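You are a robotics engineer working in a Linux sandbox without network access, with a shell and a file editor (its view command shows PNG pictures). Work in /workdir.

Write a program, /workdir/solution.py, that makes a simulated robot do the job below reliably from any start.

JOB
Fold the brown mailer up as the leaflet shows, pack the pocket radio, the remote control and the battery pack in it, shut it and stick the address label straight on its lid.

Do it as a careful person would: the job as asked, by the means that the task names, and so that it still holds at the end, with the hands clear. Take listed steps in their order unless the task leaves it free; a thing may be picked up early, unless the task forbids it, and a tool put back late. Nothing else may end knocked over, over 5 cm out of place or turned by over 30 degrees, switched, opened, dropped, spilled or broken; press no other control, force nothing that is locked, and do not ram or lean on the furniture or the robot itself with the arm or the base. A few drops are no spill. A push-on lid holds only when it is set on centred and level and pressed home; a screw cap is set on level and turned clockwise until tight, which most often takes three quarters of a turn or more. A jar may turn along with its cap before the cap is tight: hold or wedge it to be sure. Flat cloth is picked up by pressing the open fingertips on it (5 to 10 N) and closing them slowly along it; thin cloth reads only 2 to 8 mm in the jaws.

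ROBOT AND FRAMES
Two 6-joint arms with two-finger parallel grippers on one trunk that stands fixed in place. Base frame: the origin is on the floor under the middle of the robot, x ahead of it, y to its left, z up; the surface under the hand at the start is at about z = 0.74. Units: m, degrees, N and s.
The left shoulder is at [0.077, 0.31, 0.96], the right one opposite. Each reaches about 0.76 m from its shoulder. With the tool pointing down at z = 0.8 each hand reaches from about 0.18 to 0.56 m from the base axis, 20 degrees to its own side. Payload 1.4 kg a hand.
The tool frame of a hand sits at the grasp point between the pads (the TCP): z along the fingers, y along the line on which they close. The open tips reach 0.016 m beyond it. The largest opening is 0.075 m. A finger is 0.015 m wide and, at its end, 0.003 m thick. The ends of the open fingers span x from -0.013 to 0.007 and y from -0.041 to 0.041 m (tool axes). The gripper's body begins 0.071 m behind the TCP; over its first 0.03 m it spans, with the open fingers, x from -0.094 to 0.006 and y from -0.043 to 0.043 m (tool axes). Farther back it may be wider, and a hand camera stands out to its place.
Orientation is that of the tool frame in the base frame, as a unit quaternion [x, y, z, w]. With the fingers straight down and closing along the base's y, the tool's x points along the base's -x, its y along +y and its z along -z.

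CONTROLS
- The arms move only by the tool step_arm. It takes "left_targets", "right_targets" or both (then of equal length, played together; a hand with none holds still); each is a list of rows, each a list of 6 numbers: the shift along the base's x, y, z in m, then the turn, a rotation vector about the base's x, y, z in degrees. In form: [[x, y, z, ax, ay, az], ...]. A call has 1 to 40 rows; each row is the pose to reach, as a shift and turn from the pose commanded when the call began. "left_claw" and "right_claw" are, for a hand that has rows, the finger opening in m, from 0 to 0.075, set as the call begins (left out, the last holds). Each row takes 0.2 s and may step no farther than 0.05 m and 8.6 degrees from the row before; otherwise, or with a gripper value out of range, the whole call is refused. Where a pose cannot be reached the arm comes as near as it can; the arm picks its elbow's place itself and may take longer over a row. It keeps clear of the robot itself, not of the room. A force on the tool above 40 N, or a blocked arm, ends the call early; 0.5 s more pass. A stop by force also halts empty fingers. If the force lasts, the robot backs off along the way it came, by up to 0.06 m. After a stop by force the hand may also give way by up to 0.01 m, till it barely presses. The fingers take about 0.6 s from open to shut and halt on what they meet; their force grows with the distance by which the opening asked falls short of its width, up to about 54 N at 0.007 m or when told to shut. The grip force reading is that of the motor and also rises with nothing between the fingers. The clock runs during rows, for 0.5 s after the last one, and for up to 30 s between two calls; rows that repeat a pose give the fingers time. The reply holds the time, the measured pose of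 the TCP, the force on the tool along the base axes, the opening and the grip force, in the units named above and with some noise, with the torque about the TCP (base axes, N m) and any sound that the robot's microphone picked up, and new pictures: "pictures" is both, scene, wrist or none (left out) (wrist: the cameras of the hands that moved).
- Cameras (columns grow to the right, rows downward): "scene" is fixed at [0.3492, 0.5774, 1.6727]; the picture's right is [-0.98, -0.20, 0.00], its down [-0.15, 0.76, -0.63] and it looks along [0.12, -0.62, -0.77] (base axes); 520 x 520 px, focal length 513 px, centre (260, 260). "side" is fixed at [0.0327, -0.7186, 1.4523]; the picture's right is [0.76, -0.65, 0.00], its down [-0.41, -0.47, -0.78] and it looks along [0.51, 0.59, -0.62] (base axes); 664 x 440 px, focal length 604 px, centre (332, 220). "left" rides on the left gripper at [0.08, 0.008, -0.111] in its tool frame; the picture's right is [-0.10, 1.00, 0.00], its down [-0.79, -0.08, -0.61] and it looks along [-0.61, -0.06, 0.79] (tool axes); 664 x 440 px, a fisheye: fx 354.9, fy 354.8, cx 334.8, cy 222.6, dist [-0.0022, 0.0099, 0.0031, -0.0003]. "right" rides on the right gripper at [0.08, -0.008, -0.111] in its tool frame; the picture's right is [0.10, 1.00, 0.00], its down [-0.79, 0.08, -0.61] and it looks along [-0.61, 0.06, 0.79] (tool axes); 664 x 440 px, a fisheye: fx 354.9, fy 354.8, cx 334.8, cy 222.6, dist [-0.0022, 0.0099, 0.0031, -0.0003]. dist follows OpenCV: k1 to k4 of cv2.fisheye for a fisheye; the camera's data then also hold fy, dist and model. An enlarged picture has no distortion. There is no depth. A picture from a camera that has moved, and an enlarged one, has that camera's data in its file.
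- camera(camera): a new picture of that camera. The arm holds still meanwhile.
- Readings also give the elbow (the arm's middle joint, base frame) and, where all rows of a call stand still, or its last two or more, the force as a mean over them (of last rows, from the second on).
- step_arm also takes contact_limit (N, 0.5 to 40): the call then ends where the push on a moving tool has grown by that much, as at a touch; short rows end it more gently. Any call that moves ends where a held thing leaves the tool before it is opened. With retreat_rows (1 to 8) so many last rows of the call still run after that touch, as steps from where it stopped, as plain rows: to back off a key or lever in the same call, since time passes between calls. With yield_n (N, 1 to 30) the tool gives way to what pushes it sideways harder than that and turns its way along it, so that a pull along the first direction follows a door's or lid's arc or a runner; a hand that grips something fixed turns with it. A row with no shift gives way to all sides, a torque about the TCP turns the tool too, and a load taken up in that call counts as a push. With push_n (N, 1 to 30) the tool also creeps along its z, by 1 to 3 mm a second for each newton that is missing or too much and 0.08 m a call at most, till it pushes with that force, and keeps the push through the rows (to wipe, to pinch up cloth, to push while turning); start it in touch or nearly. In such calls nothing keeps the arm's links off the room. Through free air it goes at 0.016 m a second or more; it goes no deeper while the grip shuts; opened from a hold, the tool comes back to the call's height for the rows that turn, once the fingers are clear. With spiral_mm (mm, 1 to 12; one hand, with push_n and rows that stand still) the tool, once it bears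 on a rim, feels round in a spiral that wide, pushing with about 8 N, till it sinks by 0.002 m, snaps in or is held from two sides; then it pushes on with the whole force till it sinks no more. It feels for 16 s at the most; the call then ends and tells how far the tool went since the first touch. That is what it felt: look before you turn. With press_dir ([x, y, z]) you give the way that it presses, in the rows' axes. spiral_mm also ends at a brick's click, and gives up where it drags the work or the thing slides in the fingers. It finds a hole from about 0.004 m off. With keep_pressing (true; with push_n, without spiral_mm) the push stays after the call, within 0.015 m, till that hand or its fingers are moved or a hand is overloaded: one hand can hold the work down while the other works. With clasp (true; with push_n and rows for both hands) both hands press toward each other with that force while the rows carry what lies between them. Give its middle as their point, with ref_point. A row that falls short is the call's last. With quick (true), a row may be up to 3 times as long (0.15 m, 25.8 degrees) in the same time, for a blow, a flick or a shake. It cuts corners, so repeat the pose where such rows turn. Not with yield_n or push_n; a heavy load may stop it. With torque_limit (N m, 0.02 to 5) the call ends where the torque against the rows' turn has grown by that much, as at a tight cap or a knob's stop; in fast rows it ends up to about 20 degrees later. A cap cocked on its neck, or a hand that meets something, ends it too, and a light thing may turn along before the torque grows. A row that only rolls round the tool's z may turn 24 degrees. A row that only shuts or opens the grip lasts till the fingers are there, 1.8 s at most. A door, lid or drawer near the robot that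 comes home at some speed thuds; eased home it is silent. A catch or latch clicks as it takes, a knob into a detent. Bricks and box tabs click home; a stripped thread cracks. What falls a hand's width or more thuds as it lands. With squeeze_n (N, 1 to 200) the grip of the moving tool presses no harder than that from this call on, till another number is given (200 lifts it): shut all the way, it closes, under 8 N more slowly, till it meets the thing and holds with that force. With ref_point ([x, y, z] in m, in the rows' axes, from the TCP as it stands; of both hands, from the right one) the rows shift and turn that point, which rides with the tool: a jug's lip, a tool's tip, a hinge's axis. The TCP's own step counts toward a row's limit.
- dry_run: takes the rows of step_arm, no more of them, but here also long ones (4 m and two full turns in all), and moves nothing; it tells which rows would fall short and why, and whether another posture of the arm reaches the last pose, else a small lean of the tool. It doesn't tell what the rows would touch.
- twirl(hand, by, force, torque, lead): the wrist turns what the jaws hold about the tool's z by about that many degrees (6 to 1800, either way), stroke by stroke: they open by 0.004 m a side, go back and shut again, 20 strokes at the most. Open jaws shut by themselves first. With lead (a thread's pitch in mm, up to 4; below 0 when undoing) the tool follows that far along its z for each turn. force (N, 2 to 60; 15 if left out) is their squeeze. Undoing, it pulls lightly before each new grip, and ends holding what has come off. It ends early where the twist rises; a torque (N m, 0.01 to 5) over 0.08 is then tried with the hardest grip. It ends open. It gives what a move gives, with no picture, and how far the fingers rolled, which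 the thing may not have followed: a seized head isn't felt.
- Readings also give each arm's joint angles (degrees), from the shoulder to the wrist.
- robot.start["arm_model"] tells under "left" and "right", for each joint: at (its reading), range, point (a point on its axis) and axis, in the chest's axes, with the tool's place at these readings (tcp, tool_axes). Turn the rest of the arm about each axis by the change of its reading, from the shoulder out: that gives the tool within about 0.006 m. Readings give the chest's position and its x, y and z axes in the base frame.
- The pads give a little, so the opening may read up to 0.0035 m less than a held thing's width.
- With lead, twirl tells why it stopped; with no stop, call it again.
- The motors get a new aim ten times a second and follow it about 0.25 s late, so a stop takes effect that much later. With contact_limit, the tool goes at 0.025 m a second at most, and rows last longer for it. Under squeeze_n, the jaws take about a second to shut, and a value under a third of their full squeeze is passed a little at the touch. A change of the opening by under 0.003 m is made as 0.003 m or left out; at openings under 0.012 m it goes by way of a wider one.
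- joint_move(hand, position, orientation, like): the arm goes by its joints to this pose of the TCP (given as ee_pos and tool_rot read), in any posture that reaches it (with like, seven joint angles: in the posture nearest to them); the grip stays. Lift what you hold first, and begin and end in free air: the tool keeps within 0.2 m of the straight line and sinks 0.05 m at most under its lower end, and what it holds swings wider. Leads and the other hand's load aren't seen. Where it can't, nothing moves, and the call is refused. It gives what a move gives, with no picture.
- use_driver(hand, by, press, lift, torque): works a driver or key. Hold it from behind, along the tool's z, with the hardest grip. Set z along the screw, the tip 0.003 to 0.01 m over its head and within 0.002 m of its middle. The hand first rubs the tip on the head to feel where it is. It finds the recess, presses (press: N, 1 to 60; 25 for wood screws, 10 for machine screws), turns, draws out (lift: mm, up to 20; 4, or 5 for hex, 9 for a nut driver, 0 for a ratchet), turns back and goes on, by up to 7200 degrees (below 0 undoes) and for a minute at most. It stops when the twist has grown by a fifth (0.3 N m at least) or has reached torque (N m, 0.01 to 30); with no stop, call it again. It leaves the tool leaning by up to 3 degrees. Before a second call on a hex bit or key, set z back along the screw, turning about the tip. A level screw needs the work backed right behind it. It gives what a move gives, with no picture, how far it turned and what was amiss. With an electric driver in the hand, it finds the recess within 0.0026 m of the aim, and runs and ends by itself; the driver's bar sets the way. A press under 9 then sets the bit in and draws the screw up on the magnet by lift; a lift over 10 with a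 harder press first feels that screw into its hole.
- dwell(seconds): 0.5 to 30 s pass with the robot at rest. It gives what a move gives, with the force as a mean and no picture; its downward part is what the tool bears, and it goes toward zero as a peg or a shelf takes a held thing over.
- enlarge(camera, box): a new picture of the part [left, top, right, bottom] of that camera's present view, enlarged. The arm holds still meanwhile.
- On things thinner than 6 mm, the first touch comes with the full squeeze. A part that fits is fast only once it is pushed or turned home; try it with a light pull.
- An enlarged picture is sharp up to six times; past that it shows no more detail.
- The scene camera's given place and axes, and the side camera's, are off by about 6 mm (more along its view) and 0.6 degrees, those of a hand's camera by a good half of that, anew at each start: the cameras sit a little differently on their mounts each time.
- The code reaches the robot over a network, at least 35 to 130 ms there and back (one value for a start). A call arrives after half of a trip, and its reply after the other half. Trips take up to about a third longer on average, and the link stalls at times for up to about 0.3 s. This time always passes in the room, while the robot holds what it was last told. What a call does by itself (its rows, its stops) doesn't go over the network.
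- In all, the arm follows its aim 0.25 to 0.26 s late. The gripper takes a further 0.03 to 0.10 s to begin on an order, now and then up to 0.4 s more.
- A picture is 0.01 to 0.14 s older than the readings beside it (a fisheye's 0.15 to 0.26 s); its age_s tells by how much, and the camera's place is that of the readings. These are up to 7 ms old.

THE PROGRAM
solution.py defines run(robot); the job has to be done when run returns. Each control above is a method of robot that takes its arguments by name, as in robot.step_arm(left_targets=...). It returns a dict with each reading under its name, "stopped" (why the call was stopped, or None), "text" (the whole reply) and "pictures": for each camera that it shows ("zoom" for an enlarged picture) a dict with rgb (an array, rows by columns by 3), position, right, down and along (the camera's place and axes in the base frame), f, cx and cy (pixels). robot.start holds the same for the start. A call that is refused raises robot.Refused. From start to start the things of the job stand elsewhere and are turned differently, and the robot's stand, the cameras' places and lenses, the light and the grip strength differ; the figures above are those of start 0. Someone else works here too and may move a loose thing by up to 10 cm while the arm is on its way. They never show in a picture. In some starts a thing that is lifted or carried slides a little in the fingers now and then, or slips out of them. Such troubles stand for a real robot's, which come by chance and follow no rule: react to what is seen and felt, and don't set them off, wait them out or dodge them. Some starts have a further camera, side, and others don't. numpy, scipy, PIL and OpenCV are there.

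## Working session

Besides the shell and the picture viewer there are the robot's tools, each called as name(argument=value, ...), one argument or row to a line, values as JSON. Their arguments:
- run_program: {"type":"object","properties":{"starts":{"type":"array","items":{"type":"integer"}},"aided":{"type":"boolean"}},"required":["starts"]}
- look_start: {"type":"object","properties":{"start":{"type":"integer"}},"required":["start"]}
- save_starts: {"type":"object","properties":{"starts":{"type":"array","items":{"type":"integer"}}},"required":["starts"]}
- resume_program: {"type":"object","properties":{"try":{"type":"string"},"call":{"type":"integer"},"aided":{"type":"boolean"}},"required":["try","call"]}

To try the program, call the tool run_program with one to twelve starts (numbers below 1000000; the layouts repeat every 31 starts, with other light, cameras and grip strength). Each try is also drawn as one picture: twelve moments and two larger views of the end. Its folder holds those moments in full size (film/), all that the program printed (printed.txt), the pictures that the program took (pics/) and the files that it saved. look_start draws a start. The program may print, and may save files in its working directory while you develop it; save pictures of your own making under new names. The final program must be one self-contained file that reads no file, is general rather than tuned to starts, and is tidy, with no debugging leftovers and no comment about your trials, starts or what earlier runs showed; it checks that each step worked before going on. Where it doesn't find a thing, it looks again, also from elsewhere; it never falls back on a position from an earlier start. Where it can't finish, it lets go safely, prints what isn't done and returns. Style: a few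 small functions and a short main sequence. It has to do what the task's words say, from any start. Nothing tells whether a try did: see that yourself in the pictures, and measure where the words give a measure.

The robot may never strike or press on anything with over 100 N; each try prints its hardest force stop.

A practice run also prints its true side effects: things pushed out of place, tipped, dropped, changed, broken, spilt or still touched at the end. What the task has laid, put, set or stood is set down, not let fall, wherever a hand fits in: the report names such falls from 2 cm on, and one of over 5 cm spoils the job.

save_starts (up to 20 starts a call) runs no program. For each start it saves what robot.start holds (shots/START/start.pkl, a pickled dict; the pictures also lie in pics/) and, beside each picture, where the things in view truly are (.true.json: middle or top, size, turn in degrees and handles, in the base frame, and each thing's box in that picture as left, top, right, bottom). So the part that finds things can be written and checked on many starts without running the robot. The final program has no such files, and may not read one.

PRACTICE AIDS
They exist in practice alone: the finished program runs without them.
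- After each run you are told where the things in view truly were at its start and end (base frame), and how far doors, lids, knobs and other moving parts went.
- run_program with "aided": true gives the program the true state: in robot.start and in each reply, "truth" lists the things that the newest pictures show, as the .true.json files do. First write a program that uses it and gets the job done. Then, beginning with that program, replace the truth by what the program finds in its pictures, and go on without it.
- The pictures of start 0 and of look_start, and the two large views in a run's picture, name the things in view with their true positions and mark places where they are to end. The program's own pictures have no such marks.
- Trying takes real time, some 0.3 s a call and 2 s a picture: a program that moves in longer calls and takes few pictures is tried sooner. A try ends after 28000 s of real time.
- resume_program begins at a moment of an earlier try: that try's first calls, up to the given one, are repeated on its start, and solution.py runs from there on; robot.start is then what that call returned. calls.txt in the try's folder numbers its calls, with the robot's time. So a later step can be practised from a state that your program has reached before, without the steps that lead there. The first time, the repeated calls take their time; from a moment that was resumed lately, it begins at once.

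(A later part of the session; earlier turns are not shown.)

```bash
cd /workdir; cat src/p1_arms.py
```

```text
"""Fold a mailer, pack three things in it, shut it and stick the label on.

Lengths are in mm, angles in degrees, forces in N. The mailer's own frame has
X to the robot's right, Y toward the lid and its origin under the middle of the base.
"""
from collections import namedtuple
from itertools import product

import cv2
import numpy as np
from scipy.spatial import ConvexHull
from scipy.spatial.transform import Rotation

TABLE = 740.0
X, Y, Z = np.eye(3)


class Trouble(Exception):
    """A move or a step did not go as planned."""


# ---------------------------------------------------------------- geometry

def sin(a):
    return np.sin(np.radians(a))


def cos(a):
    return np.cos(np.radians(a))


def vec(*v):
    return np.array(v, float)


def rot(v):
    return Rotation.from_rotvec(v, degrees=True).as_matrix()


def turn_of(R):
    return Rotation.from_matrix(R).as_rotvec(degrees=True)


def spin(axis, a):
    """Rotation by a about the coordinate axis 0, 1 or 2."""
    R, i, j = np.eye(3), (axis + 1) % 3, (axis + 2) % 3
    R[i, i] = R[j, j] = cos(a)
    R[j, i], R[i, j] = sin(a), -sin(a)
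    return R


def axes(z, y):
    """Tool axes with the fingers along z, closing as nearly along y as they can."""
    z = z / np.linalg.norm(z)
    x = np.cross(y, z)
    x /= np.linalg.norm(x)
    return np.c_[x, np.cross(z, x), z]


def closing_x(side, lean=0, pitch=0):
    """Fingers close along X, camera toward the robot; the hand leans out to its side."""
    return spin(1, side * lean) @ axes(-Z, -X) @ spin(1, pitch)


def closing_y(side, roll=0, pitch=0):
    """Fingers close along Y, camera toward the side; the hand rolls back to the robot."""
    return spin(0, roll) @ axes(-Z, -side * Y) @ spin(1, pitch)


def pointing(side, slant, bearing, y):
    """Fingers slanting toward a bearing: 0 is inward from that side, 90 is along Y."""
    return axes(vec(-side * sin(slant) * cos(bearing), sin(slant) * sin(bearing), -cos(slant)), y)


class Aim(namedtuple("Aim", "tip axes load")):
    """Place of the fingertips' middle, the tool's axes, and the force and torque to exert."""

    def slack(self):
        return self._replace(load=np.zeros(6))

    def shifted(self, by):
        return Aim(self.tip + by, self.axes, np.zeros(6))


class Place:
    """A frame that lies level, at a point of the base frame."""

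    def __init__(self, x, y, yaw, z=TABLE):
        self.pose, self.origin, self.axes = vec(x, y, yaw), vec(x, y, z), spin(2, yaw)

    def base(self, points):
        return np.asarray(points) @ self.axes.T + self.origin

    def local(self, points):
        return (np.asarray(points) - self.origin) @ self.axes

    def aim(self, point, tool, force=(0, 0, 0), torque=(0, 0, 0), at=(0, 0, 0)):
        """Aim that puts the tool's point `at` on `point` and exerts the load there."""
        R, force = self.axes @ tool, self.axes @ force
        lever = R @ at
        torque = self.axes @ torque + np.cross(lever, force) / 1e3
        return Aim(self.base(point) - lever, R, np.r_[force, torque])


# ---------------------------------------------------------------- arms

JOINT_RANGE = np.array([[-148, 173], [-88, 118], [2, 175], [-88, 88], [2, 178], [-118, 118]])
STIFFNESS = vec(80, 80, 80, 20, 12, 10)           # N m / rad
FRICTION = vec(.41, .6, .48, .35, .4, .3)         # how far a link trails its command
PLAY = vec(.19, 0, 0, 0, 0, 0)                    # the part of that which the readings miss
SAG = vec(0, .2, .15, 2.85, 0, 0)                 # unread bending under the arm's weight
UPPER, FORE, WRIST, CRANK = 264.0, 252.2, 73.9, 13.76
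HAND = vec(44.4, 0, 182.2)                        # from the wrist to the fingertips
TIP = vec(0, 0, 16)                               # from the TCP to the fingertips


def weight(q):
    """Relative load of gravity on each joint."""
    wrist = sin(q[1] + q[2] + q[3]) * (.07 + .1 * sin(q[4]))
    elbow = wrist + .45 * sin(q[1] + q[2] - CRANK)
    return vec(0, elbow + .75 * sin(q[1]), elbow, wrist, 0, 0)


class Arm:
    """One arm: its kinematics, its calibration and what it was last told."""

    def __init__(self, name, start):
        self.name, self.side = name, 1 if name == "right" else -1
        self.shoulder = vec(60, -300 * self.side, 960)
        self.offset, self.shift, self.sag = np.zeros(6), np.zeros(3), SAG
        self.mounting, self.lead = np.zeros(6), np.zeros(6)
        self.take(start)
        self.forget()

    def take(self, reply):
        R = Rotation.from_quat(reply[self.name + "_tool_rot"]).as_matrix()
        self.read = np.array(reply[self.name + "_ee_pos"]) * 1e3 + R @ TIP, R
        self.q = self.inverse(*self.read) - PLAY * self.lead / FRICTION
        self.opening = reply[self.name + "_opening"] * 1e3
        self.strain = np.linalg.norm(reply[self.name + "_ft_force"])

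    def forget(self):
        """Start afresh from the pose that is read."""
        self.told, self.lead = self.read, np.zeros(6)
        self.aim = Aim(*self.pose(), np.zeros(6))

    def links(self, q):
        """Origins and axes of the shoulder, elbow, forearm's end, wrist and fingertips."""
        R = spin(2, self.side * q[0])
        chain = [(self.shoulder + 20 * R[:, 0], R)]
        for angle, length in ((q[1], UPPER), (q[2] - CRANK, FORE), (q[3] + CRANK, WRIST)):
            R = R @ spin(1, angle)
            chain.append((chain[-1][0] + length * R[:, 2], R))
        R = R @ spin(0, self.side * (q[4] - 90)) @ spin(2, self.side * q[5])
        return chain + [(chain[-1][0] + R @ HAND, R)]

    def inverse(self, tip, R):
        """Joint angles for a pose; not numbers where the arm is too short."""
        w, z = tip - R @ HAND - self.shoulder, R[:, 2]
        azimuth = np.degrees(np.arctan2(w[1], w[0]))
        out, across = spin(2, azimuth).T[:2]
        pitch = np.degrees(np.arctan2(z @ out, z[2])) % 360
        a, c = w @ out - 20 - WRIST * sin(pitch), w[2] - WRIST * cos(pitch)
        k = (a * a + c * c - UPPER ** 2 - FORE ** 2) / (2 * UPPER * FORE)
        if abs(k) > 1:
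            return np.full(6, np.nan)
        bend = np.degrees(np.arccos(k))
        lift = np.degrees(np.arctan2(a, c) - np.arctan2(FORE * sin(bend), UPPER + FORE * k))
        y = np.cross(sin(pitch) * Z - cos(pitch) * out, z)
        roll = np.degrees(np.arctan2(R[:, 1] @ np.cross(z, y), R[:, 1] @ y))
        swing = 90 - self.side * np.degrees(np.arcsin(z @ across))
        return vec(self.side * azimuth, lift, bend + CRANK, pitch - lift - bend - CRANK, swing, self.side * roll)

    def bent(self, q):
        return q + self.offset + self.sag * weight(q)

    def pose(self, q=None):
        """True pose of the fingertips at these readings."""
        tip, R = self.links(self.bent(self.q if q is None else q))[-1]
        return tip + self.shift, R

    def point(self, at=(0, 0, 0)):
        tip, R = self.pose()
        return tip + R @ at

    def joints(self, aim):
        """Readings at which the fingertips are truly at the aim."""
        q = self.inverse(aim.tip - self.shift, aim.axes) - self.offset
        return q - self.sag * weight(q)

    def margin(self, *aims):
        """How far the joints stay from their limits, and the elbow from straight."""
        q = np.array([self.joints(aim) for aim in aims])
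        room = np.min([q - JOINT_RANGE[:, 0], JOINT_RANGE[:, 1] - q, np.tile(q[:, 2:3] - 20, 6)])
        return -99 if np.isnan(room) else room

    def jacobian(self, q):
        """Motion of the fingertips (m, rad) per radian of each joint."""
        shoulder, elbow, forearm, wrist, (tip, R) = self.links(q)
        hinge = shoulder[1][:, 1]
        lines = ((self.shoulder, self.side * Z), (shoulder[0], hinge), (elbow[0], hinge), (forearm[0], hinge),
                 (wrist[0], self.side * wrist[1][:, 0]), (wrist[0], self.side * R[:, 2]))
        return np.array([np.r_[np.cross(axis, tip - point) / 1e3, axis] for point, axis in lines]).T

    def force(self):
        """Force that the fingertips exert, from how far the soft joints give."""
        give = np.radians(self.inverse(*self.told) - self.q - .7 * self.lead)
        scale = 1 / (FRICTION * STIFFNESS)
        return np.linalg.lstsq(self.jacobian(self.q)[:3].T * scale[:, None], STIFFNESS * give * scale, rcond=None)[0]

    def command(self, aim):
        """Pose to tell the arm so that, for all its friction and give, it meets the aim."""
        if self.margin(aim) < .5:
            raise Trouble(f"the {self.name} arm can't reach {aim.tip.round()}")
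        q = self.joints(aim)
        self.lead = np.clip(self.lead + 3 * (q - self.joints(self.aim)), -FRICTION, FRICTION)
        self.aim = aim
        return self.links(q + self.lead + np.degrees(self.jacobian(q).T @ aim.load / STIFFNESS))[-1]


def row_count(a, b, step, turn):
    sizes = (np.linalg.norm(b.tip - a.tip) / step, np.linalg.norm(turn_of(b.axes @ a.axes.T)) / turn,
             np.linalg.norm(b.load - a.load) / 5, 1)
    return int(np.ceil(max(sizes) - 1e-6))


def blend(a, b, t):
    return Aim(a.tip + t * (b.tip - a.tip), rot(t * turn_of(b.axes @ a.axes.T)) @ a.axes,
               a.load + t * (b.load - a.load))


def row(start, pose):
    """A row of step_arm: the TCP's shift and turn from one pose of the fingertips to another."""
    shift = pose[0] - pose[1] @ TIP - start[0] + start[1] @ TIP
    return [*map(float, shift / 1e3), *map(float, turn_of(pose[1] @ start[1].T))]


class Robot:
    """Both arms, moved together along lists of aims."""

    def __init__(self, link):
        self.link, self.clicks = link, 0
        self.left, self.right = self.arms = Arm("left", link.start), Arm("right", link.start)

    def other(self, arm):
        return self.left if arm is self.right else self.right

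    def move(self, paths, claw=None, squeeze=None, step=36, turn=7, rest=0):
        """Run each arm through its aims, in step; claw is an opening, or one for each arm."""
        rows = {arm: [] for arm in paths}
        for i in range(max(map(len, paths.values()))):
            legs = {arm: (rows[arm][-1] if rows[arm] else arm.aim, path[min(i, len(path) - 1)])
                    for arm, path in paths.items()}
            n = max(row_count(*leg, step, turn) for leg in legs.values())
            for arm, leg in legs.items():
                rows[arm] += [blend(*leg, k / n) for k in range(1, n + 1)]
        claws = claw if isinstance(claw, dict) else {} if claw is None else dict.fromkeys(paths, claw)
        options = {arm.name + "_claw": float(np.clip(width, 0, 75)) / 1e3 for arm, width in claws.items()}
        if squeeze:
            options["squeeze_n"] = squeeze
        rows = {arm: path + path[-1:] * rest for arm, path in rows.items()}
        for first in range(0, max(map(len, rows.values())), 40):
            self.play({arm: path[first:first + 40] for arm, path in rows.items()}, options)

    def play(self, rows, options):
        before = {arm: (arm.aim, arm.lead) for arm in rows}
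        try:
            poses = {arm: [arm.command(aim) for aim in path] for arm, path in rows.items()}
            targets = {arm.name + "_targets": [row(arm.told, pose) for pose in poses[arm]] for arm in rows}
            reply = self.link.step_arm(**targets, **options)
        except (Trouble, self.link.Refused) as error:
            for arm in rows:
                arm.aim, arm.lead = before[arm]
            raise Trouble(str(error)) from None
        self.clicks += str(reply.get("heard")).count("click")
        for arm in self.arms:
            arm.take(reply)
        short = [f"{key}: {reply[key]}" for key in reply if "out of reach" in key]
        for arm in rows:
            arm.told = poses[arm][-1]
            if reply["stopped"] or short:
                arm.forget()
        if reply["stopped"] or short:
            raise Trouble(reply["stopped"] or short[0])

    def go(self, arm, *aims, **options):
        self.move({arm: list(aims) or [arm.aim]}, **options)

    def both(self, path, **options):
        self.move({arm: path(arm) for arm in self.arms}, **options)

    def travel(self, goals, **options):
        """Swing arms through free air by their joints, which keeps every pose in reach."""
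        paths = {}
        for arm, goal in goals.items():
            if arm.margin(goal) < .5:
                raise Trouble(f"the {arm.name} arm can't reach {goal.tip.round()}")
        count = max(row_count(arm.aim.slack(), goal, 34, 6.5) for arm, goal in goals.items())
        for arm, goal in goals.items():
            between = np.linspace(arm.joints(arm.aim), arm.joints(goal), count + 1)[1:-1]
            paths[arm] = [Aim(*arm.pose(q), np.zeros(6)) for q in between] + [goal]
        self.move(paths, **{"step": 40, "turn": 7.5, **options})

    def settle(self, *arms, within=1.5):
        """Work off what friction has left of the way to the aim."""
        for _ in range(2):
            off = [arm for arm in arms if np.linalg.norm(arm.pose()[0] - arm.aim.tip) > within]
            if not off:
                return
            for arm in off:
                error = arm.joints(arm.aim) - arm.q
                arm.lead = np.where(abs(error) > .12, np.sign(error) * FRICTION, arm.lead)
            self.move({arm: [arm.aim] for arm in off})
```

```bash
cd /workdir; cat src/p2_eyes.py
```

```text
# ---------------------------------------------------------------- shapes

def rectangle(length, width):
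    return [(a * length / 2, b * width / 2) for a, b in ((-1, -1), (1, -1), (1, 1), (-1, 1))]


def mailer_panels():
    """Each panel's parent, a point and the direction of its hinge, and its outline when flat."""
    def both_halves(half):
        return half + [(-x, y) for x, y in half[::-1]]

    ear = [(95, 57), (142, 57.5), (145, 60), (145, 104), (120, 119), (95, 120)]
    panels = {
        "base": (None, (0, 0), (1, 0), rectangle(196.6, 108)),
        "front": ("base", (0, -54), (-1, 0), both_halves([(3, -112), (7, -114.5), (10, -121.5), (95, -121.5), (95, -54)])),
        "back": ("base", (0, 54), (1, 0), both_halves([(95, 54), (95, 122.2)])),
        "lid": ("back", (0, 122.2), (1, 0), both_halves([(87.3, 122.2), (87.3, 227.4)])),
        "flap": ("lid", (0, 227.4), (1, 0), both_halves([(83, 227.4), (83, 271), (80.5, 280), (74, 286.5), (65, 289)]))}
    right = {
        "front ear": ("front", 95, [(x, -y) for x, y in ear]),
        "back ear": ("back", 95, ear),
        "outer": ("base", 98.3, [(98.3, -55), (166.3, -55), (166.3, 55), (98.3, 55)]),
        "top": ("outer", 166.3, [(166.3, -51.5), (173.1, -51.5), (173.1, 51.5), (166.3, 51.5)]),
        "inner": ("top", 173.1, [(173.1, -51.5), (240, -48.5), (240, 48.5), (173.1, 51.5)]),
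        "wing": ("lid", 87.3, [(87.3, 125), (104, 128.5), (120, 138), (135, 151.5), (147, 168), (147, 199), (87.3, 219.5)])}
    for (name, (parent, hinge, outline)), (word, s) in product(right.items(), (("left", -1), ("right", 1))):
        panels[f"{word} {name}"] = (parent if parent in panels else f"{word} {parent}", (s * hinge, 0), (0, -s),
                                    [(s * x, y) for x, y in outline])
    return panels


class Sheet:
    """Hinged panels of one tint; its state is its place and the angle of each fold."""

    def __init__(self, tint, panels, height, thickness=0.0):
        self.tint, self.panels, self.height, self.thickness = tint, panels, height, thickness
        self.state = dict.fromkeys(["x", "y", "yaw", *panels], 0.0)
        self.doubt, self.yaws, self.least_match = {}, (-180, 0), .3
        samples = []
        for k, (*_, outline) in enumerate(panels.values()):
            for a, b in zip(np.array(outline), np.roll(outline, -1, 0)):
                length = np.linalg.norm(b - a)
                samples += [(k, *(a + t * (b - a)), 0, *(b - a) / length, 0)
                            for t in np.linspace(0, 1, int(length / 6) + 2)[:-1]]
        self.owner, self.points, self.along = np.split(np.array(samples), [1, 4], 1)
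        self.owner = self.owner.ravel().astype(int)

    @classmethod
    def plain(cls, tint, length, width, height, thickness=0):
        return cls(tint, {"face": (None, (0, 0), (1, 0), rectangle(length, width))}, height, thickness)

    @property
    def place(self):
        return Place(self.state["x"], self.state["y"], self.state["yaw"])

    def put(self, x, y, yaw):
        self.state.update(x=x, y=y, yaw=yaw)
        return self.place

    def posed(self, state, points=None):
        """Points round all panels in the base frame, with the axes of the panel of each."""
        frames = {None: (spin(2, state["yaw"]), vec(state["x"], state["y"], TABLE + self.height))}
        for name, (parent, hinge, (a, b), _) in self.panels.items():
            R, origin = frames[parent]
            folded = R @ spin(abs(b), (a + b) * state[name])
            frames[name] = folded, origin + (R - folded) @ vec(*hinge, 0)
        R, origin = (np.array([frames[name][i] for name in self.panels])[self.owner] for i in (0, 1))
        return np.einsum("nij,nj->ni", R, self.points if points is None else points) + origin, R

    def draw(self, pixels, shape):
        mask = np.zeros(shape, np.uint8)
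        for k in range(len(self.panels)):
            cv2.fillPoly(mask, [np.round((pixels[self.owner == k] - .5) * 8).astype(np.int32)], 1, shift=3)
        return mask


def block(low, high):
    return np.array(list(product(*zip(low, high))), float)


def hulls(arm, q, opening):
    """Corners of convex parts round an arm: fingers, rail, motor, camera, wrist and forearm."""
    _, elbow, forearm, wrist, hand = arm.links(arm.bent(q))
    finger = np.r_[block((-7, -1, 1), (7, 4, 1)), block((-93, -1, -70), (7, 24, -70))] + Y * opening / 2
    parts = [(hand, finger), (hand, finger * vec(1, -1, 1)), (hand, block((-97, -50, -101), (8, 50, -72))),
             (hand, block((-74, -30, -215), (-14, 30, -100))), (hand, block((-18, -22, -152), (96, 22, -116))),
             (wrist, block((-94, -32, -32), (32, 32, 32))), (forearm, block((-34, -38, -34), (34, 38, 74))),
             (elbow, block((-34, -34, -40), (34, 34, FORE)))]
    return [corners @ R.T + origin + arm.shift for (origin, R), corners in parts]


def clearance(arm, aim, opening, points):
    """About how far an arm at an aim stays from all these points."""
    if arm.margin(aim) < 0:
        return -99
    faces = [ConvexHull(part).equations for part in hulls(arm, arm.joints(aim), opening)]
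    return min((points @ planes[:, :3].T + planes[:, 3]).max(1).min() for planes in faces)


# ---------------------------------------------------------------- pictures

CHROMA = {"brown": (.145, .23), "red": (.85, .03), "blue": (-.42, -.47)}    # log R/G, log G/B, against the table


def sample(image, pixels):
    x, y = (pixels - .5).astype(np.float32).reshape(len(pixels), -1, 2).transpose(2, 0, 1)
    return cv2.remap(image, x, y, cv2.INTER_LINEAR).reshape(pixels.shape[:-1])


def disc(radius):
    return cv2.getStructuringElement(cv2.MORPH_ELLIPSE, (2 * int(radius) + 1,) * 2)


class View:
    """A picture from a hand's camera, and where that camera truly was."""

    def __init__(self, robot, arm, picture=None):
        self.lens = picture or robot.link.camera(camera=arm.name)["pictures"][arm.name]
        self.arm, self.q = arm, arm.q
        (tip, R), other = arm.read, robot.other(arm)
        self.mount = (R.T @ (np.array(self.lens["position"]) * 1e3 - tip),
                      R.T @ np.array([self.lens[key] for key in ("right", "down", "along")]).T)
        logs = np.log(cv2.GaussianBlur(self.lens["rgb"].astype(np.float32), (0, 0), .9) + 8)
        self.light, self.chroma = logs.mean(-1), logs[..., :2] - logs[..., 1:]
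        grey = (abs(self.chroma - (.03, .06)) < (.1, .11)).all(-1) & (self.light > 4.4)
        self.chroma -= np.median(self.chroma[grey], 0) if grey.any() else 0
        self.in_way = (arm, arm.q, arm.opening, 3), (other, other.q, other.opening, None)
        self.locate()
        self.hide_arms()

    def hide_arms(self):
        """Mark the pixels that the robot's own parts may cover."""
        self.clear = np.pad(np.ones_like(self.light)[1:-1, 1:-1], 1)
        for arm, q, opening, count in self.in_way:
            for part in hulls(arm, q, opening)[:count]:
                points = np.linspace(part[:, None], part[None], 7).reshape(-1, 3)
                points = points[(points - self.position) @ self.axes[:, 2] > 0]
                if len(points):
                    cv2.fillConvexPoly(self.clear, cv2.convexHull(self.project(points).astype(np.int32)), 0)
        self.clear = cv2.erode(self.clear, disc(6))

    def locate(self):
        tip, R = self.arm.pose(self.q)
        self.position = tip + R @ (self.mount[0] + self.arm.mounting[:3])
        self.axes, self.nudge = R @ rot(self.arm.mounting[3:]) @ self.mount[1], np.zeros(6)

    def project(self, points):
        seen = (points - self.position - self.nudge[:3]) @ (self.axes @ rot(self.nudge[3:]))
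        radius = np.linalg.norm(seen[..., :2], axis=-1, keepdims=True) + 1e-9
        angle = np.minimum(np.arctan2(radius, seen[..., 2:]), 1.7)
        angle *= np.polyval([*self.lens["dist"][::-1], 1], angle ** 2)
        return seen[..., :2] * angle / radius * (self.lens["f"], self.lens["fy"]) + (self.lens["cx"], self.lens["cy"])

    def tint(self, name):
        """How much each pixel looks like that colour, from 0 to 1."""
        if name == "keys":
            ground = cv2.morphologyEx(self.light, cv2.MORPH_CLOSE, disc(7))
            return np.clip((ground - self.light) / .4 - .1, 0, 1) * (ground > 4.2)
        if name == "white":
            light = cv2.morphologyEx(self.light, cv2.MORPH_CLOSE, disc(5))
            return np.clip((np.exp(light) - 50) / 130, 0, 1) * (1 - self.tint("brown"))
        a, b = vec(*CHROMA[name]) / np.sum(np.square(CHROMA[name]))
        along, across = self.chroma @ np.float32([a, b]), self.chroma @ np.float32([-b, a])
        return np.clip(np.minimum(along, 3.5 - 1.5 * along) - np.maximum(0, 3 * abs(across) - .75), 0, 1)

    def outline(self, sheet, state):
        """Which of a sheet's points lie on its outline here, on which face, and which way is out."""
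        points, R = sheet.posed(state)
        pixels = self.project(points)
        out = (self.project(points + np.einsum("nij,nj->ni", R, sheet.along)) - pixels) @ [[0, 1], [-1, 0]]
        size = np.linalg.norm(out, axis=1, keepdims=True)
        out /= size + 1e-9
        mask = sheet.draw(pixels, self.light.shape).astype(np.float32)
        covered = sample(mask, pixels[:, None] + vec(-7, -3, 3, 7)[:, None] * out[:, None]) > .5
        ahead, behind = covered[:, 2:].any(1), covered[:, :2].any(1)
        picks = (ahead != behind) & (size[:, 0] > .25) & (sample(self.clear, pixels) > .5)
        out[ahead] *= -1
        face = np.sign(((self.project(points + R[..., 2]) - pixels) * out).sum(1))
        return picks, sheet.points + np.outer(face * sheet.thickness / 2, Z), out

    def edges(self, sheet, state, tint, reach):
        """Look across a sheet's outline for where its tint ends."""
        picks, local, out = self.outline(sheet, state)
        pixels = self.project(sheet.posed(state, local)[0])
        steps = np.arange(-reach - 3, reach + 3.1, .5)
        across = pixels[:, None] + steps[:, None] * out[:, None]
        profile = sample(tint, across)
        drop = (profile[:, :-12] - profile[:, 12:] + profile[:, 4:-8] - profile[:, 8:-4]) / 2
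        drop *= sample(self.clear, across[:, 6:-6])
        best = np.argmax(drop * (1 - .3 * abs(steps[6:-6]) / (reach + 3)), 1)
        found = picks & (drop.max(1) > .25)
        return found, local, out[found], (pixels + steps[6:-6][best, None] * out)[found], picks.sum()


def misfit(view, sheet, state, edges):
    found, local, out, pixels, _ = edges
    return ((view.project(sheet.posed(state, local)[0][found]) - pixels) * out).sum(1)


def solve(residual, values, mean, spread, scale):
    """One round of robust least squares with normal priors; returns the values and their doubt."""
    errors = residual(values)
    slopes = np.array([residual(values + 1e-3 * d) - errors for d in np.diag(spread)]).T * 1e3
    step = np.zeros(len(values))
    for _ in range(5):
        weighted = slopes.T * .25 / (1 + ((errors + slopes @ step) / scale) ** 2)
        covariance = np.linalg.inv(weighted @ slopes + np.eye(len(values)))
        step = covariance @ ((mean - values) / spread - weighted @ errors)
    return values + step * spread, np.sqrt(np.diag(covariance)) * spread


def coverage(sheet, views):
    """A measure of how much of its tint, and how little else, a sheet covers in a given state."""
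    gains = [((view.tint(sheet.tint) - .55) * view.clear)[::2, ::2] for view in views]

    def cover(state):
        points = sheet.posed(state)[0]
        return sum((gain * sheet.draw(view.project(points) / 2, gain.shape)).sum() for view, gain in zip(views, gains))

    return cover


def climb(sheet, cover, spread):
    """Move each uncertain value in turn to where the sheet covers best."""
    state = dict(sheet.state)
    for size, name in product((.5, .25, .12), spread):
        if size * spread[name] > 1:
            trials = [{**state, name: state[name] + k * size * spread[name]} for k in range(-4, 5)]
            state = max(trials, key=lambda s: cover(s) - 12 * ((s[name] - sheet.state[name]) / spread[name]) ** 2)
    return state


def fit(sheet, views, spread, loose=(1.5, .35), reaches=(12, 8, 5, 3)):
    """Set a sheet's state by its outline in the views; returns the share of the outline that fits."""
    tints, n = [view.tint(sheet.tint) for view in views], len(spread)
    sizes = np.r_[list(spread.values()), np.tile(np.repeat(loose, 3), len(views))]
    mean = np.r_[[sheet.state[name] for name in spread], np.zeros(6 * len(views))]
    start = climb(sheet, coverage(sheet, views), spread)
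    values = np.r_[[start[name] for name in spread], mean[n:]]

    def apply(values):
        sheet.state.update(zip(spread, map(float, values)))
        for view, nudge in zip(views, values[n:].reshape(-1, 6)):
            view.nudge = nudge

    def residual(values):
        apply(values)
        return np.concatenate([misfit(view, sheet, sheet.state, view.found) for view in views])

    for reach in reaches:
        apply(values)
        for view, tint in zip(views, tints):
            view.found = view.edges(sheet, sheet.state, tint, reach)
        values, doubts = solve(residual, values, mean, sizes, max(1, reach / 4))
    sheet.doubt.update(zip(spread, doubts))
    return (abs(residual(values)) < 2).sum() / max(20, sum(view.found[-1] for view in views))


def search(sheet, view, low, high, yaws, cell, hidden):
    """Put a flat sheet where it best matches a map of its level; returns the correlation there.

    What the view doesn't show is taken to have the tint `hidden`.
    """
    xs, ys = (np.arange(a, b, cell) for a, b in zip(low, high))
    pixels = view.project(np.stack(np.meshgrid(xs, ys, [TABLE + sheet.height]), -1)[:, :, 0])
    plan = sample(view.clear * (view.tint(sheet.tint) - hidden), pixels)
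    size = np.linalg.norm(sheet.points, axis=1).max()
    rim = max(9, size / 6) / cell
    half = int(size / cell + rim) + 2
    scores = []
    for yaw in yaws:
        pixels = sheet.posed(dict.fromkeys(sheet.state, 0) | {"yaw": yaw})[0][:, :2] / cell + half + .5
        mask = cv2.resize(sheet.draw(3 * pixels, (6 * half + 3,) * 2).astype(np.float32), None, None, 1 / 3, 1 / 3, cv2.INTER_AREA)
        window = cv2.dilate(np.ceil(mask), disc(rim))
        pattern = mask - window * mask.sum() / window.sum()
        match, mean, power = (cv2.filter2D(image, -1, kernel, borderType=cv2.BORDER_CONSTANT) for image, kernel in (
            (plan, pattern / np.sqrt((pattern ** 2).sum() * window.sum())), (plan, window / window.sum()),
            (plan ** 2, window / window.sum())))
        scores.append((*cv2.minMaxLoc(match / np.sqrt(power - mean ** 2 + hidden ** 2))[1::2], yaw))
    score, (i, j), yaw = max(scores)
    sheet.put(xs[i], ys[j], yaw)
    return score
```

```bash
cd /workdir; cat src/p3_survey.py src/p4_job.py
```

```text
# ---------------------------------------------------------------- calibration

STAGE = Place(370, -45, -90)
SEEN_TIPS = np.array([[4, -39.2, -1], [4, 39.2, -1]])    # ends of the open fingers as a camera shows them
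ARM_SPREAD = np.r_[.8, 1.2, 1.2, 3, 2, 2, [2] * 3, [.3] * 3, 10, 7, 4, .4, .3, .5]


def survey_poses(side):
    """Poses over the table that vary every joint; both hands can take them at once."""
    return [STAGE.aim((side * x, y, z), tool) for x, y, z, tool in (
        (130, -30, 190, closing_x(side, 15, -5)),
        (110, 30, 130, closing_x(side, 50, -10)),
        (115, 70, 125, closing_y(side, -12, -32)),
        (120, -60, 125, closing_y(side, -10, -15)),
        (125, 20, 135, closing_y(side, 38, -15)),
        (120, -10, 125, closing_x(side, 20, -35)),
        (130, -20, 140, closing_x(side, 8, 12)))]


def fingertip_pixels(views):
    """Where the open fingers end in a hand's pictures: the top of what is dark in all of them."""
    light, (tip, R) = np.exp(np.max([view.light for view in views], 0)), views[-1].arm.pose(views[-1].q)
    ends = []
    for u, v in views[-1].project(tip + SEEN_TIPS @ R.T).astype(int):
        patch = light[v - 25:v + 25, u - 25:u + 25]
        dark = patch < (np.median(patch[:8]) + np.percentile(patch[-12:], 10)) / 2
        labels = cv2.connectedComponents(dark.astype(np.uint8))[1]
        rows, columns = np.nonzero(labels == np.bincount(labels[-1], dark[-1]).argmax())
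        top = rows < rows.min() + 8
        ends.append((columns[top].mean() + u - 24.5, rows[top].mean() + v - 24.5))
    return np.array(ends)


def adjust_arms(arms, mailer, views):
    """Find the arms' errors that make all views of the flat mailer agree; returns the worst misfit."""
    last = {view.arm: view for view in views}
    ends = {arm: fingertip_pixels([view for view in views if view.arm is arm]) for arm in arms}

    def misfits(values):
        for arm, part in zip(arms, values[3:].reshape(2, -1)):
            arm.offset, arm.mounting, arm.shift, sag = np.split(part, [6, 12, 15])
            arm.sag = SAG + np.r_[0, sag, 0, 0]
        mailer.put(*values[:3])
        for view in views:
            view.locate()
        return [misfit(view, mailer, mailer.state, view.found) for view in views]

    def residual(values):
        errors = [.3 * errors for errors in misfits(values)]
        for arm in arms:
            tip, R = arm.pose(last[arm].q)
            errors.append(2 * (last[arm].project(tip + SEEN_TIPS @ R.T) - ends[arm]).ravel())
        return np.concatenate(errors)

    values = mean = np.r_[mailer.place.pose, np.zeros(2 * len(ARM_SPREAD))]
    for scale in (30, 10, 5, 3, 2):
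        values = solve(residual, values, mean, np.r_[40, 40, 10, ARM_SPREAD, ARM_SPREAD], scale)[0]
    worst = max(np.median(abs(errors)) for errors in misfits(values))
    for arm in arms:
        arm.aim = Aim(*arm.pose(), np.zeros(6))
    return worst


def calibrate(robot, mailer, views):
    """Match each view with the flat mailer, first roughly and then by the arms' improved model."""
    for least in (1, 3, 5):
        good = []
        for view in views:
            view.locate()
            view.hide_arms()
            if least == 1:
                search(mailer, view, (150, -550), (850, 450), range(-160, -19, 5), 5, .5)
            if fit(mailer, [view], {}, (12, 3), (40, 30, 22, 16, 10, 6, 4, 3)) > .7 and view.found[0].sum() > 50:
                good.append(view)
        if min(sum(view.arm is arm for view in good) for arm in robot.arms) < least:
            raise Trouble("the flat mailer was not seen well")
        worst = adjust_arms(robot.arms, mailer, good)
    if worst > 2.5:
        raise Trouble("the views of the mailer do not agree")


def table_edge(views):
    """The x at which the dark floor gives way to the table."""
    xs = np.arange(150, 430, 3.)
    grid = np.stack(np.meshgrid(xs, np.arange(-500, 500, 10), [TABLE]), -1)[:, :, 0]
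    total = count = 0
    for view in views:
        pixels = view.project(grid)
        seen = sample(view.clear * ((view.tint("brown") < .7) | (view.light < 4.2)), pixels)
        total, count = total + (seen * np.clip(sample(view.light, pixels), 4, 4.6)).sum(0), count + seen.sum(0)
    light = (total + 4) / (count + 1)
    return xs[2 + np.argmax(light[4:] - light[:-4])]


# ---------------------------------------------------------------- the job's state

SIZES = {"remote control": (124, 38, 16), "pocket radio": (90, 54, 16), "battery pack": (52, 30, 16)}


class Job(Robot):
    """The robot with what it knows of the mailer and the other things."""

    def __init__(self, link):
        super().__init__(link)
        self.mailer = Sheet("brown", mailer_panels(), 1.35, 2.7)
        self.fold, self.loose = self.mailer.state, {}
        keys = {place: (None, (0, 0), (1, 0), np.add(rectangle(6, 6), place))
                for place in product(np.linspace(-52.2, 22.2, 7), (-10.4, 0, 10.4))}
        self.items = {"remote control": Sheet("keys", keys, 16), "pocket radio": Sheet.plain("red", 90, 54, 8, 16),
                      "battery pack": Sheet.plain("blue", 52, 30, 8, 12)}
        self.label = Sheet.plain("white", 100, 91, 75)
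        self.label.yaws, self.label.least_match = (-135, -44), .75
        self.edge = None

    @property
    def box(self):
        return self.mailer.place

    def tip(self, arm, at=(0, 0, 0)):
        """Where a point of a tool is in the mailer's frame."""
        return self.box.local(arm.point(at))

    def expect(self, name, angle, doubt=12):
        """Note what a fold should be by now; one with no doubt is fixed from here on."""
        self.fold[name] = angle
        self.loose = {key: value for key, value in (self.loose | {name: doubt}).items() if value}

    def look(self, *arms, or_else=None):
        """Correct the mailer's place and folds by what these hands' cameras show."""
        views, before, results = [View(self, arm) for arm in arms or self.arms], dict(self.fold), []
        for guess in [{}] + [or_else] * bool(or_else):
            for shift, turn, more in (5, 2, 1), (20, 6, 1.5), (50, 15, 1.5):
                self.fold.update(before | guess)
                folds = {name: more * doubt for name, doubt in (self.loose | dict.fromkeys(guess, 15)).items()}
                match = fit(self.mailer, views, {"x": shift, "y": shift, "yaw": turn} | folds)
                results.append((coverage(self.mailer, views)(self.fold), match, dict(self.fold), dict(self.mailer.doubt)))
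                if match > .85:
                    break
        _, self.match, state, doubts = max(results, key=lambda result: result[0])
        self.fold.update(state if self.match > .5 else before)
        if self.match <= .5:
            raise Trouble("the mailer does not look as it should")
        self.loose = {name: max(4, doubts[name]) for name in self.loose}

    def review(self, or_else=None):
        """Take both hands off to the sides and look."""
        self.step_back(*self.arms, claw=75)
        self.look(or_else=or_else)

    def lookout(self, arm):
        """A place beside and above the mailer from which a hand sees it."""
        place = Place(*np.clip(self.box.pose, (385, -100, -95), (450, 60, -85)))
        return place.aim((arm.side * 190, -35, 150), pointing(arm.side, 35, 12, -X))

    def step_back(self, *arms, claw=None):
        self.travel({arm: self.lookout(arm) for arm in arms}, claw=claw, rest=1)

    def let_go(self, arm, opening, up=80):
        self.go(arm, arm.aim.slack(), claw=opening, rest=2)
        self.go(arm, arm.aim.shifted(up * Z))

    def press(self, goals, force):
        """Come down slowly with shut fingers, each on its aim, and bear on what they meet."""
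        self.move({arm: [aim.shifted(15 * Z)] for arm, aim in goals.items()}, claw=0)
        self.move({arm: [aim.shifted(-2 * Z)] for arm, aim in goals.items()}, step=5)
        self.move({arm: [Aim(vec(*aim.tip[:2], arm.point()[2]), aim.axes, vec(0, 0, -force, 0, 0, 0))]
                   for arm, aim in goals.items()})


def viewpoint(target, tool, distance):
    """Aim from which a hand's camera sees a point of the base frame above its fingers."""
    return Aim(target - tool @ (vec(80, 0, -126) + distance * vec(-.42, 0, .91)), tool, np.zeros(6))


def spot_in(view, thing, spot):
    """Whether a view shows all of a thing near a spot; if so, its place is set."""
    if search(thing, view, spot - (200, 260), spot + (200, 260), range(*thing.yaws, 4), 2, .12) < .52:
        return False
    match = fit(thing, [view], {"x": 3, "y": 3, "yaw": 4}, (.5, .1), (5, 4, 3))
    return match > thing.least_match and sample(view.clear, view.project(thing.posed(thing.state)[0])).mean() > .93


def find(job, arm, things, around):
    """Look from one spot after another, round a point, until each of the things is seen."""
    for step in (0, 0), (80, -60), (-80, 50), (50, 100), (0, -130), (-100, -80), (-60, 160), (130, 40):
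        spot = np.clip(around + vec(1, -arm.side) * step, (300, -560), (600, 560))
        outward = spin(2, np.degrees(np.arctan2(*(spot - arm.shoulder[:2])[::-1])) / 2 - 90)
        aims = [viewpoint(vec(*spot, TABLE + 40), outward @ closing_x(1, 0, pitch), 290) for pitch in (0, -10, -20, -30)]
        job.travel({arm: next((aim for aim in aims if arm.margin(aim) > 12), aims[-1])}, claw=75, rest=1)
        view = View(job, arm)
        things = {name: thing for name, thing in things.items() if not spot_in(view, thing, spot)}
        if not things:
            return
    raise Trouble("not found: " + ", ".join(things))


def survey(job):
    """Look at the flat mailer from many poses to learn where the hands truly are; find all things."""
    views = []
    for aims in zip(survey_poses(-1), survey_poses(1)):
        job.travel(dict(zip(job.arms, aims)), claw=75, rest=1)
        views += [View(job, arm) for arm in job.arms]
    calibrate(job, job.mailer, views)
    job.edge = table_edge(views)
    find(job, job.left, job.items, vec(470, 290))
    find(job, job.right, {"address label": job.label}, vec(510, -410))


def rim(thing, length, width, height, shift=0):
    """Points round the top of a thing."""
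    top = Sheet.plain(None, length, width, height)
    top.put(*thing.place.base(shift * Y)[:2], thing.state["yaw"])
    return top.posed(top.state)[0]


def neighbours(job, but=None):
    """Points round the label feeder and the things that still lie on the table."""
    return np.concatenate([rim(job.label, 124, 146, 75, 27)]
                          + [rim(thing, *SIZES[name]) for name, thing in job.items.items() if name != but])


def roomy_y(job, x, yaw, wish):
    """The y nearest the wish at which the mailer lies well clear of its neighbours."""
    others = neighbours(job)[:, :2]

    def merit(y):
        points = job.mailer.posed(job.fold | {"x": x, "y": y, "yaw": yaw})[0]
        points = points[points[:, 2] < TABLE + 25, :2]
        return min(25, np.linalg.norm(points[:, None] - others, axis=2).min()) - abs(y - wish) / 10

    return max(job.fold["y"] + np.arange(-60, 61, 10), key=merit)
```

```bash
cd /workdir; cat src/p5_walls.py
```

```text
# ---------------------------------------------------------------- front and back wall

WALL = 67.5
FRONT, BACK = vec(0, -54, 1.3), vec(0, 54, 1.3)


def ray(angle):
    """Direction from the front hinge along a wall that is folded up by that angle."""
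    return vec(0, -cos(angle), sin(angle))


def drag(job, ends, weight=5):
    """Pull what lies under the shut fingers along, harder while it sticks, until they reach their ends."""
    pulls = dict.fromkeys(ends, 3.)
    for _ in range(24):
        starts = {arm: arm.point() for arm in ends}
        ways = {arm: (ends[arm] - starts[arm]) * (1, 1, 0) for arm in ends}
        longest = max(map(np.linalg.norm, ways.values()))
        if longest < 5:
            break
        job.move({arm: [Aim(starts[arm] + way * min(.5, 5 / longest), arm.aim.axes,
                            np.r_[pulls[arm] * way / np.hypot(np.linalg.norm(way), longest / 3) - weight * Z, 0, 0, 0])]
                  for arm, way in ways.items()}, rest=1)
        for arm in ends:
            gain = np.linalg.norm(arm.point() - starts[arm])
            pulls[arm] = np.clip(pulls[arm] + (min(7, longest / 2) - gain) / 5, 1.5, 8)
    job.move({arm: [Aim(arm.point() + up * Z, arm.aim.axes, np.zeros(6)) for up in (0, 110)] for arm in ends})


def drag_flat(job, goal):
    """Slide the flat mailer to a place under the shut fingers of both hands."""
    start = job.box.pose
    across = spin(2, -(start[2] + goal[2]) / 2 - 90) @ X
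    middle = vec(0, np.clip(385 - start[0], -5, 90), 3)
    paths = {}
    for arm in job.arms:
        points = [Place(*pose).base(middle + arm.side * 92 * across) for pose in (start, goal)]
        tools = [STAGE.axes @ pointing(arm.side, slant, 45, -X) for slant in (20, 30, 40, 50)]
        paths[arm] = max(([Aim(point, tool, np.zeros(6)) for point in points] for tool in tools),
                         key=lambda path: min(20, arm.margin(*path, *[aim.shifted(110 * Z) for aim in path])))
    job.travel({arm: path[0].shifted(110 * Z) for arm, path in paths.items()}, claw=0)
    job.press({arm: path[0] for arm, path in paths.items()}, 5)
    drag(job, {arm: path[1].tip for arm, path in paths.items()})
    job.mailer.put(*goal)


def lay_out(job):
    """Bring the flat mailer square before the robot, with its front wall on the table."""
    x = max(job.edge + 135, np.clip(job.fold["x"], 380, 400))
    for _ in range(4):
        job.review()
        goal = vec(x, roomy_y(job, x, -90, -75), -90)
        if (abs(goal - job.box.pose) < (12, 25, 8)).all():
            return
        drag_flat(job, goal)
    raise Trouble("the mailer would not slide into place")


def pry_front(job, along, pitch):
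    """Grip the flat front wall between its hinge and its edge, and roll it up a little."""
    arm, box, inner = job.right, job.box, vec(0, -37.5, 0)

    def aim(point, tilt, at, push=0, torque=0):
        return box.aim(point, closing_y(1, -tilt, pitch), (0, 0, -push), (torque, 0, 0), at)

    foot = vec(along, -49.5, 0)
    job.travel({arm: aim(foot + 70 * Z, -2, inner)}, claw=75)
    job.go(arm, aim(foot + 16 * Z, -2, inner))
    job.go(arm, aim(foot + 2 * Z, -2, inner), step=5)
    foot[2] = job.tip(arm, inner)[2]
    job.go(arm, aim(foot, -2, inner, 20, .75))
    job.go(arm, aim(foot, -2, .95 * inner, 20, .75), claw=WALL - 6, squeeze=16, rest=4)
    inner = inner * arm.opening / 75
    foot = job.tip(arm, inner)
    job.go(arm, *[aim(foot, tilt, inner, 20, -.2 * (tilt > -2)) for tilt in range(-2, 39, 2)], step=4, rest=3)
    job.go(arm, aim(foot, 38, inner), claw=75, rest=2)
    job.go(arm, aim(foot + (0, -10, 25), 38, inner), aim(foot + (0, -10, 70), 12, inner))


def pinch_front(job, along, pitch):
    """Close on the edge of the slanting front wall and follow it up; returns the radius of the pinch."""
    arm, box, start, lean = job.right, job.box, job.fold["front"], 15
    depth = (WALL * sin(start) - 4.7 + 6 * sin(pitch)) / cos(lean)

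    def span(angle):
        return max(3, depth * cos(angle + lean) / sin(angle + lean) + 3)

    def aim(angle, opening, gap=0):
        edge = FRONT + along * X + WALL * ray(angle)
        return box.aim(edge - depth * ray(90 - lean) + (opening / 2 - gap) * ray(180 - lean),
                       closing_y(1, lean, pitch), (0, 0, -3 * (angle > start)))

    opening = min(75, span(start) + 18)
    ready, back = aim(start, opening, 9), box.axes @ ray(90 - lean)
    job.travel({arm: ready.shifted(25 * back + 45 * Z)}, claw=opening)
    job.go(arm, ready.shifted(20 * back))
    job.go(arm, ready, step=5)
    job.go(arm, aim(start, span(start)), claw=0, squeeze=25, rest=3)
    if start < 46:
        job.go(arm, *[aim(angle, span(angle)) for angle in np.arange(start + 4, 50, 4)], step=6)
    job.go(arm, *[aim(angle, span(angle)) for angle in np.linspace(max(49, start), 75, 8)[1:]],
           claw=0, squeeze=200, step=6, rest=2)
    return min(WALL - 8, (job.tip(arm)[2] - 1.3) / sin(75))


def raise_front(job):
    """Work the front wall up until the right hand holds it deep between its fingers."""
    arm = job.right
    for attempt in range(12):
        along, angle = (60, 45, 70)[attempt % 3], job.fold["front"]
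        if angle < 11:
            pry_front(job, along, (-20, -12, -26)[attempt % 3])
            job.expect("front", 12, 8)
        else:
            radius = pinch_front(job, 60, -20 if angle < 34 else -30)
            if arm.opening > 1 and angle >= 34:
                job.expect("front", 75, 6)
                return
            if arm.opening > 1:
                def aim(angle, roll, *load):
                    return job.box.aim(FRONT + 60 * X + radius * ray(angle), closing_y(1, roll, -20), *load)
                job.go(arm, *[aim(t, 86 - t, (0, 0, -5), (-.25, 0, 0)) for t in (80, 85, 90)], rest=15)
                job.go(arm, *[aim(t, 15) for t in (80, 70, 60, 50)])
            job.expect("front", 44 if arm.opening > 1 else angle)
            job.let_go(arm, 50, 50)
        job.review()
    raise Trouble("the front wall would not come up")


class Pinch:
    """A hand's hold on the front wall, by which it steadies, tilts or slides the mailer."""

    def __init__(self, job, arm, pitch):
        self.job, self.arm, self.pitch = job, arm, pitch
        self.along, self.radius = job.tip(arm)[0], (job.tip(arm)[2] - 1.3) / sin(job.fold["front"])

    def aim(self, angle, push=0, rest=87):
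        return self.job.box.aim(FRONT + self.along * X + self.radius * ray(angle), closing_y(self.arm.side, 90 - angle, self.pitch),
                                (0, 0, -push), (-.41 * np.radians(angle - rest), 0, 0))

    def slide(self, x, y, yaw, angle, rest=87):
        job = self.job
        job.go(self.arm, self.aim(angle, 0, rest))
        job.mailer.put(x, y, yaw)
        job.go(self.arm, self.aim(angle, 0, rest), step=12, turn=3)
        job.expect("front", angle, 4)
        self.steady(angle, rest)

    def steady(self, angle, rest=87, or_else=None):
        """Bear down, and have the other hand see where the mailer has come to lie."""
        self.job.go(self.arm, self.aim(angle, 10, rest), rest=1)
        self.job.look(self.job.other(self.arm), or_else=or_else)
        self.along = self.job.tip(self.arm)[0]

    def release(self):
        """Bend the wall past upright, to make good what its crease has lost, and let it go."""
        self.job.go(self.arm, self.aim(95, 5), rest=8)
        self.job.go(self.arm, self.aim(87))
        self.job.let_go(self.arm, 30, 100)
        self.job.expect("front", 86, 5)


def hold_down(job, point):
    """Pin a flat panel to the table with the left hand, which leans out of the right one's way."""
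    aim = job.box.aim((*point, 3), pointing(-1, 42, 5, Y))
    job.travel({job.left: aim.shifted(job.box.axes @ (-40, 0, 125))}, claw=0)
    job.go(job.left, aim.shifted(90 * Z))
    job.press({job.left: aim}, 18)


def raise_back(job):
    """Crease the back wall: pin the lid, and carry the base up and over by the front wall."""
    arm, pinch = job.right, Pinch(job, job.right, -30)
    x = max(375, job.edge + 20) - 54
    pinch.slide(x, roomy_y(job, x, -95, -75), -95, 80, 50)
    hold_down(job, (-50, 155))
    box, pinned, hinge, extra = job.box, job.tip(job.left)[1], BACK + pinch.along * X, 0

    def aim(lift, effort=1):
        wall = np.interp(lift, (0, 10, 50, 90, 145), (82, 86, 102, 106, 114))
        force = effort * ((np.interp(lift, (0, 50, 90, 145), (1, 3, 5.5, 6.5)) + extra) * ray(lift + 90)
                          - np.interp(lift, (5, 20, 50), (0, 6, 9)) * ray(lift))
        lever = pinch.radius * ray(wall)
        return box.aim(hinge + 106 * ray(lift) + lever, closing_y(1, 90 - wall, -30), force, np.cross(force, lever) / 1e3)

    job.go(arm, aim(0, 0), aim(6, 0))
    for low, high in zip((6, 20, 35, 50, 65, 80, 95, 105), (20, 35, 50, 65, 80, 95, 105, 112)):
        job.go(arm, *map(aim, np.linspace(low, high, 4)[1:]))
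        hinge[1] = BACK[1] + job.tip(job.left)[1] - pinned
        _, y, z = box.axes.T @ arm.pose()[1][:, 2]
        _, y, z = job.tip(arm) - pinch.radius * ray(np.degrees(np.arctan2(-z, y))) - hinge
        extra = np.clip(extra + .4 * (high - np.degrees(np.arctan2(z, -y))), -4, 8)
        if arm.opening < 1:
            raise Trouble("the front wall slipped from the fingers")
    job.go(arm, aim(112), rest=15)
    extra = 0
    job.go(arm, *[aim(lift, max(0, lift - 50) / 70) for lift in range(105, 44, -5)])
    job.go(job.left, job.left.aim.slack(), job.left.aim.shifted(50 * Z), job.left.aim.shifted(box.axes @ (-100, -15, 107)),
           job.left.aim.shifted(box.axes @ (-170, -115, 130)))
    x = max(385, job.edge + 75)
    goal = x, roomy_y(job, x, -92, -75), -92
    box = Place(*(box.pose + goal) / 2)
    job.go(arm, *[aim(lift, 0) for lift in range(40, -1, -5)])
    job.mailer.put(*box.pose)
    job.expect("back", 49, 10)
    job.step_back(job.left)
    pinch.slide(*goal, 80, 55)
    if job.fold["back"] < 38:
        raise Trouble("the back wall did not take its crease")


def overbend_front(job):
    """Press the front wall nearly flat on the base, so that it springs back to upright."""
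    arm, along, outer = job.right, job.tip(job.right)[0], vec(0, 17, 0)
    hold_down(job, (-55, 28))
    pin = job.left.aim

    def push(angle, effort=1):
        return effort * .41 * np.radians(.42 * angle + 9.3) / .052 * ray(angle + 90)

    def aim(angle, effort=1, more=0):
        point = FRONT + along * X + 52 * ray(angle) + (1.3 + max(0, 15.5 * cos(angle))) * ray(angle - 90)
        return job.box.aim(point, closing_y(1, 0, -35), push(angle, effort) - more * Z, at=outer)

    def sweep(angles, efforts, **options):
        job.move({arm: list(map(aim, angles, efforts)),
                  job.left: [pin._replace(load=pin.load - np.r_[job.box.axes @ (push(*a) * (.6, .6, 0)), 0, 0, 0])
                             for a in zip(angles, efforts)]}, **options)

    sweep([80], [1], claw={arm: 34}, rest=1)
    sweep(np.linspace(85, 170, 15), np.ones(15), rest=1)
    for more in (5, 10, 14, 18, 22):
        if arm.strain < 32:
            job.go(arm, aim(170, 1, more), rest=3)
    job.go(arm, rest=12)
    angles = np.linspace(165, 76, 16)
    sweep(angles, np.clip((angles - 88) / 77, 0, 1))
    job.move({arm: [arm.aim.shifted(60 * Z)], job.left: [pin.slack(), pin.shifted(90 * Z), pin.shifted(job.box.axes @ (-130, -20, 130))]})
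    job.expect("front", 87, 8)
    for side in job.arms:
        job.expect(side.name + " front ear", -45, 15)
    job.review()
    if job.fold["front"] < 80:
        raise Trouble("the front wall does not stay up")


def raise_walls(job):
    if job.fold["front"] < 11:
        lay_out(job)
    raise_front(job)
    if job.fold["back"] < 38:
        raise_back(job)
    overbend_front(job)
```

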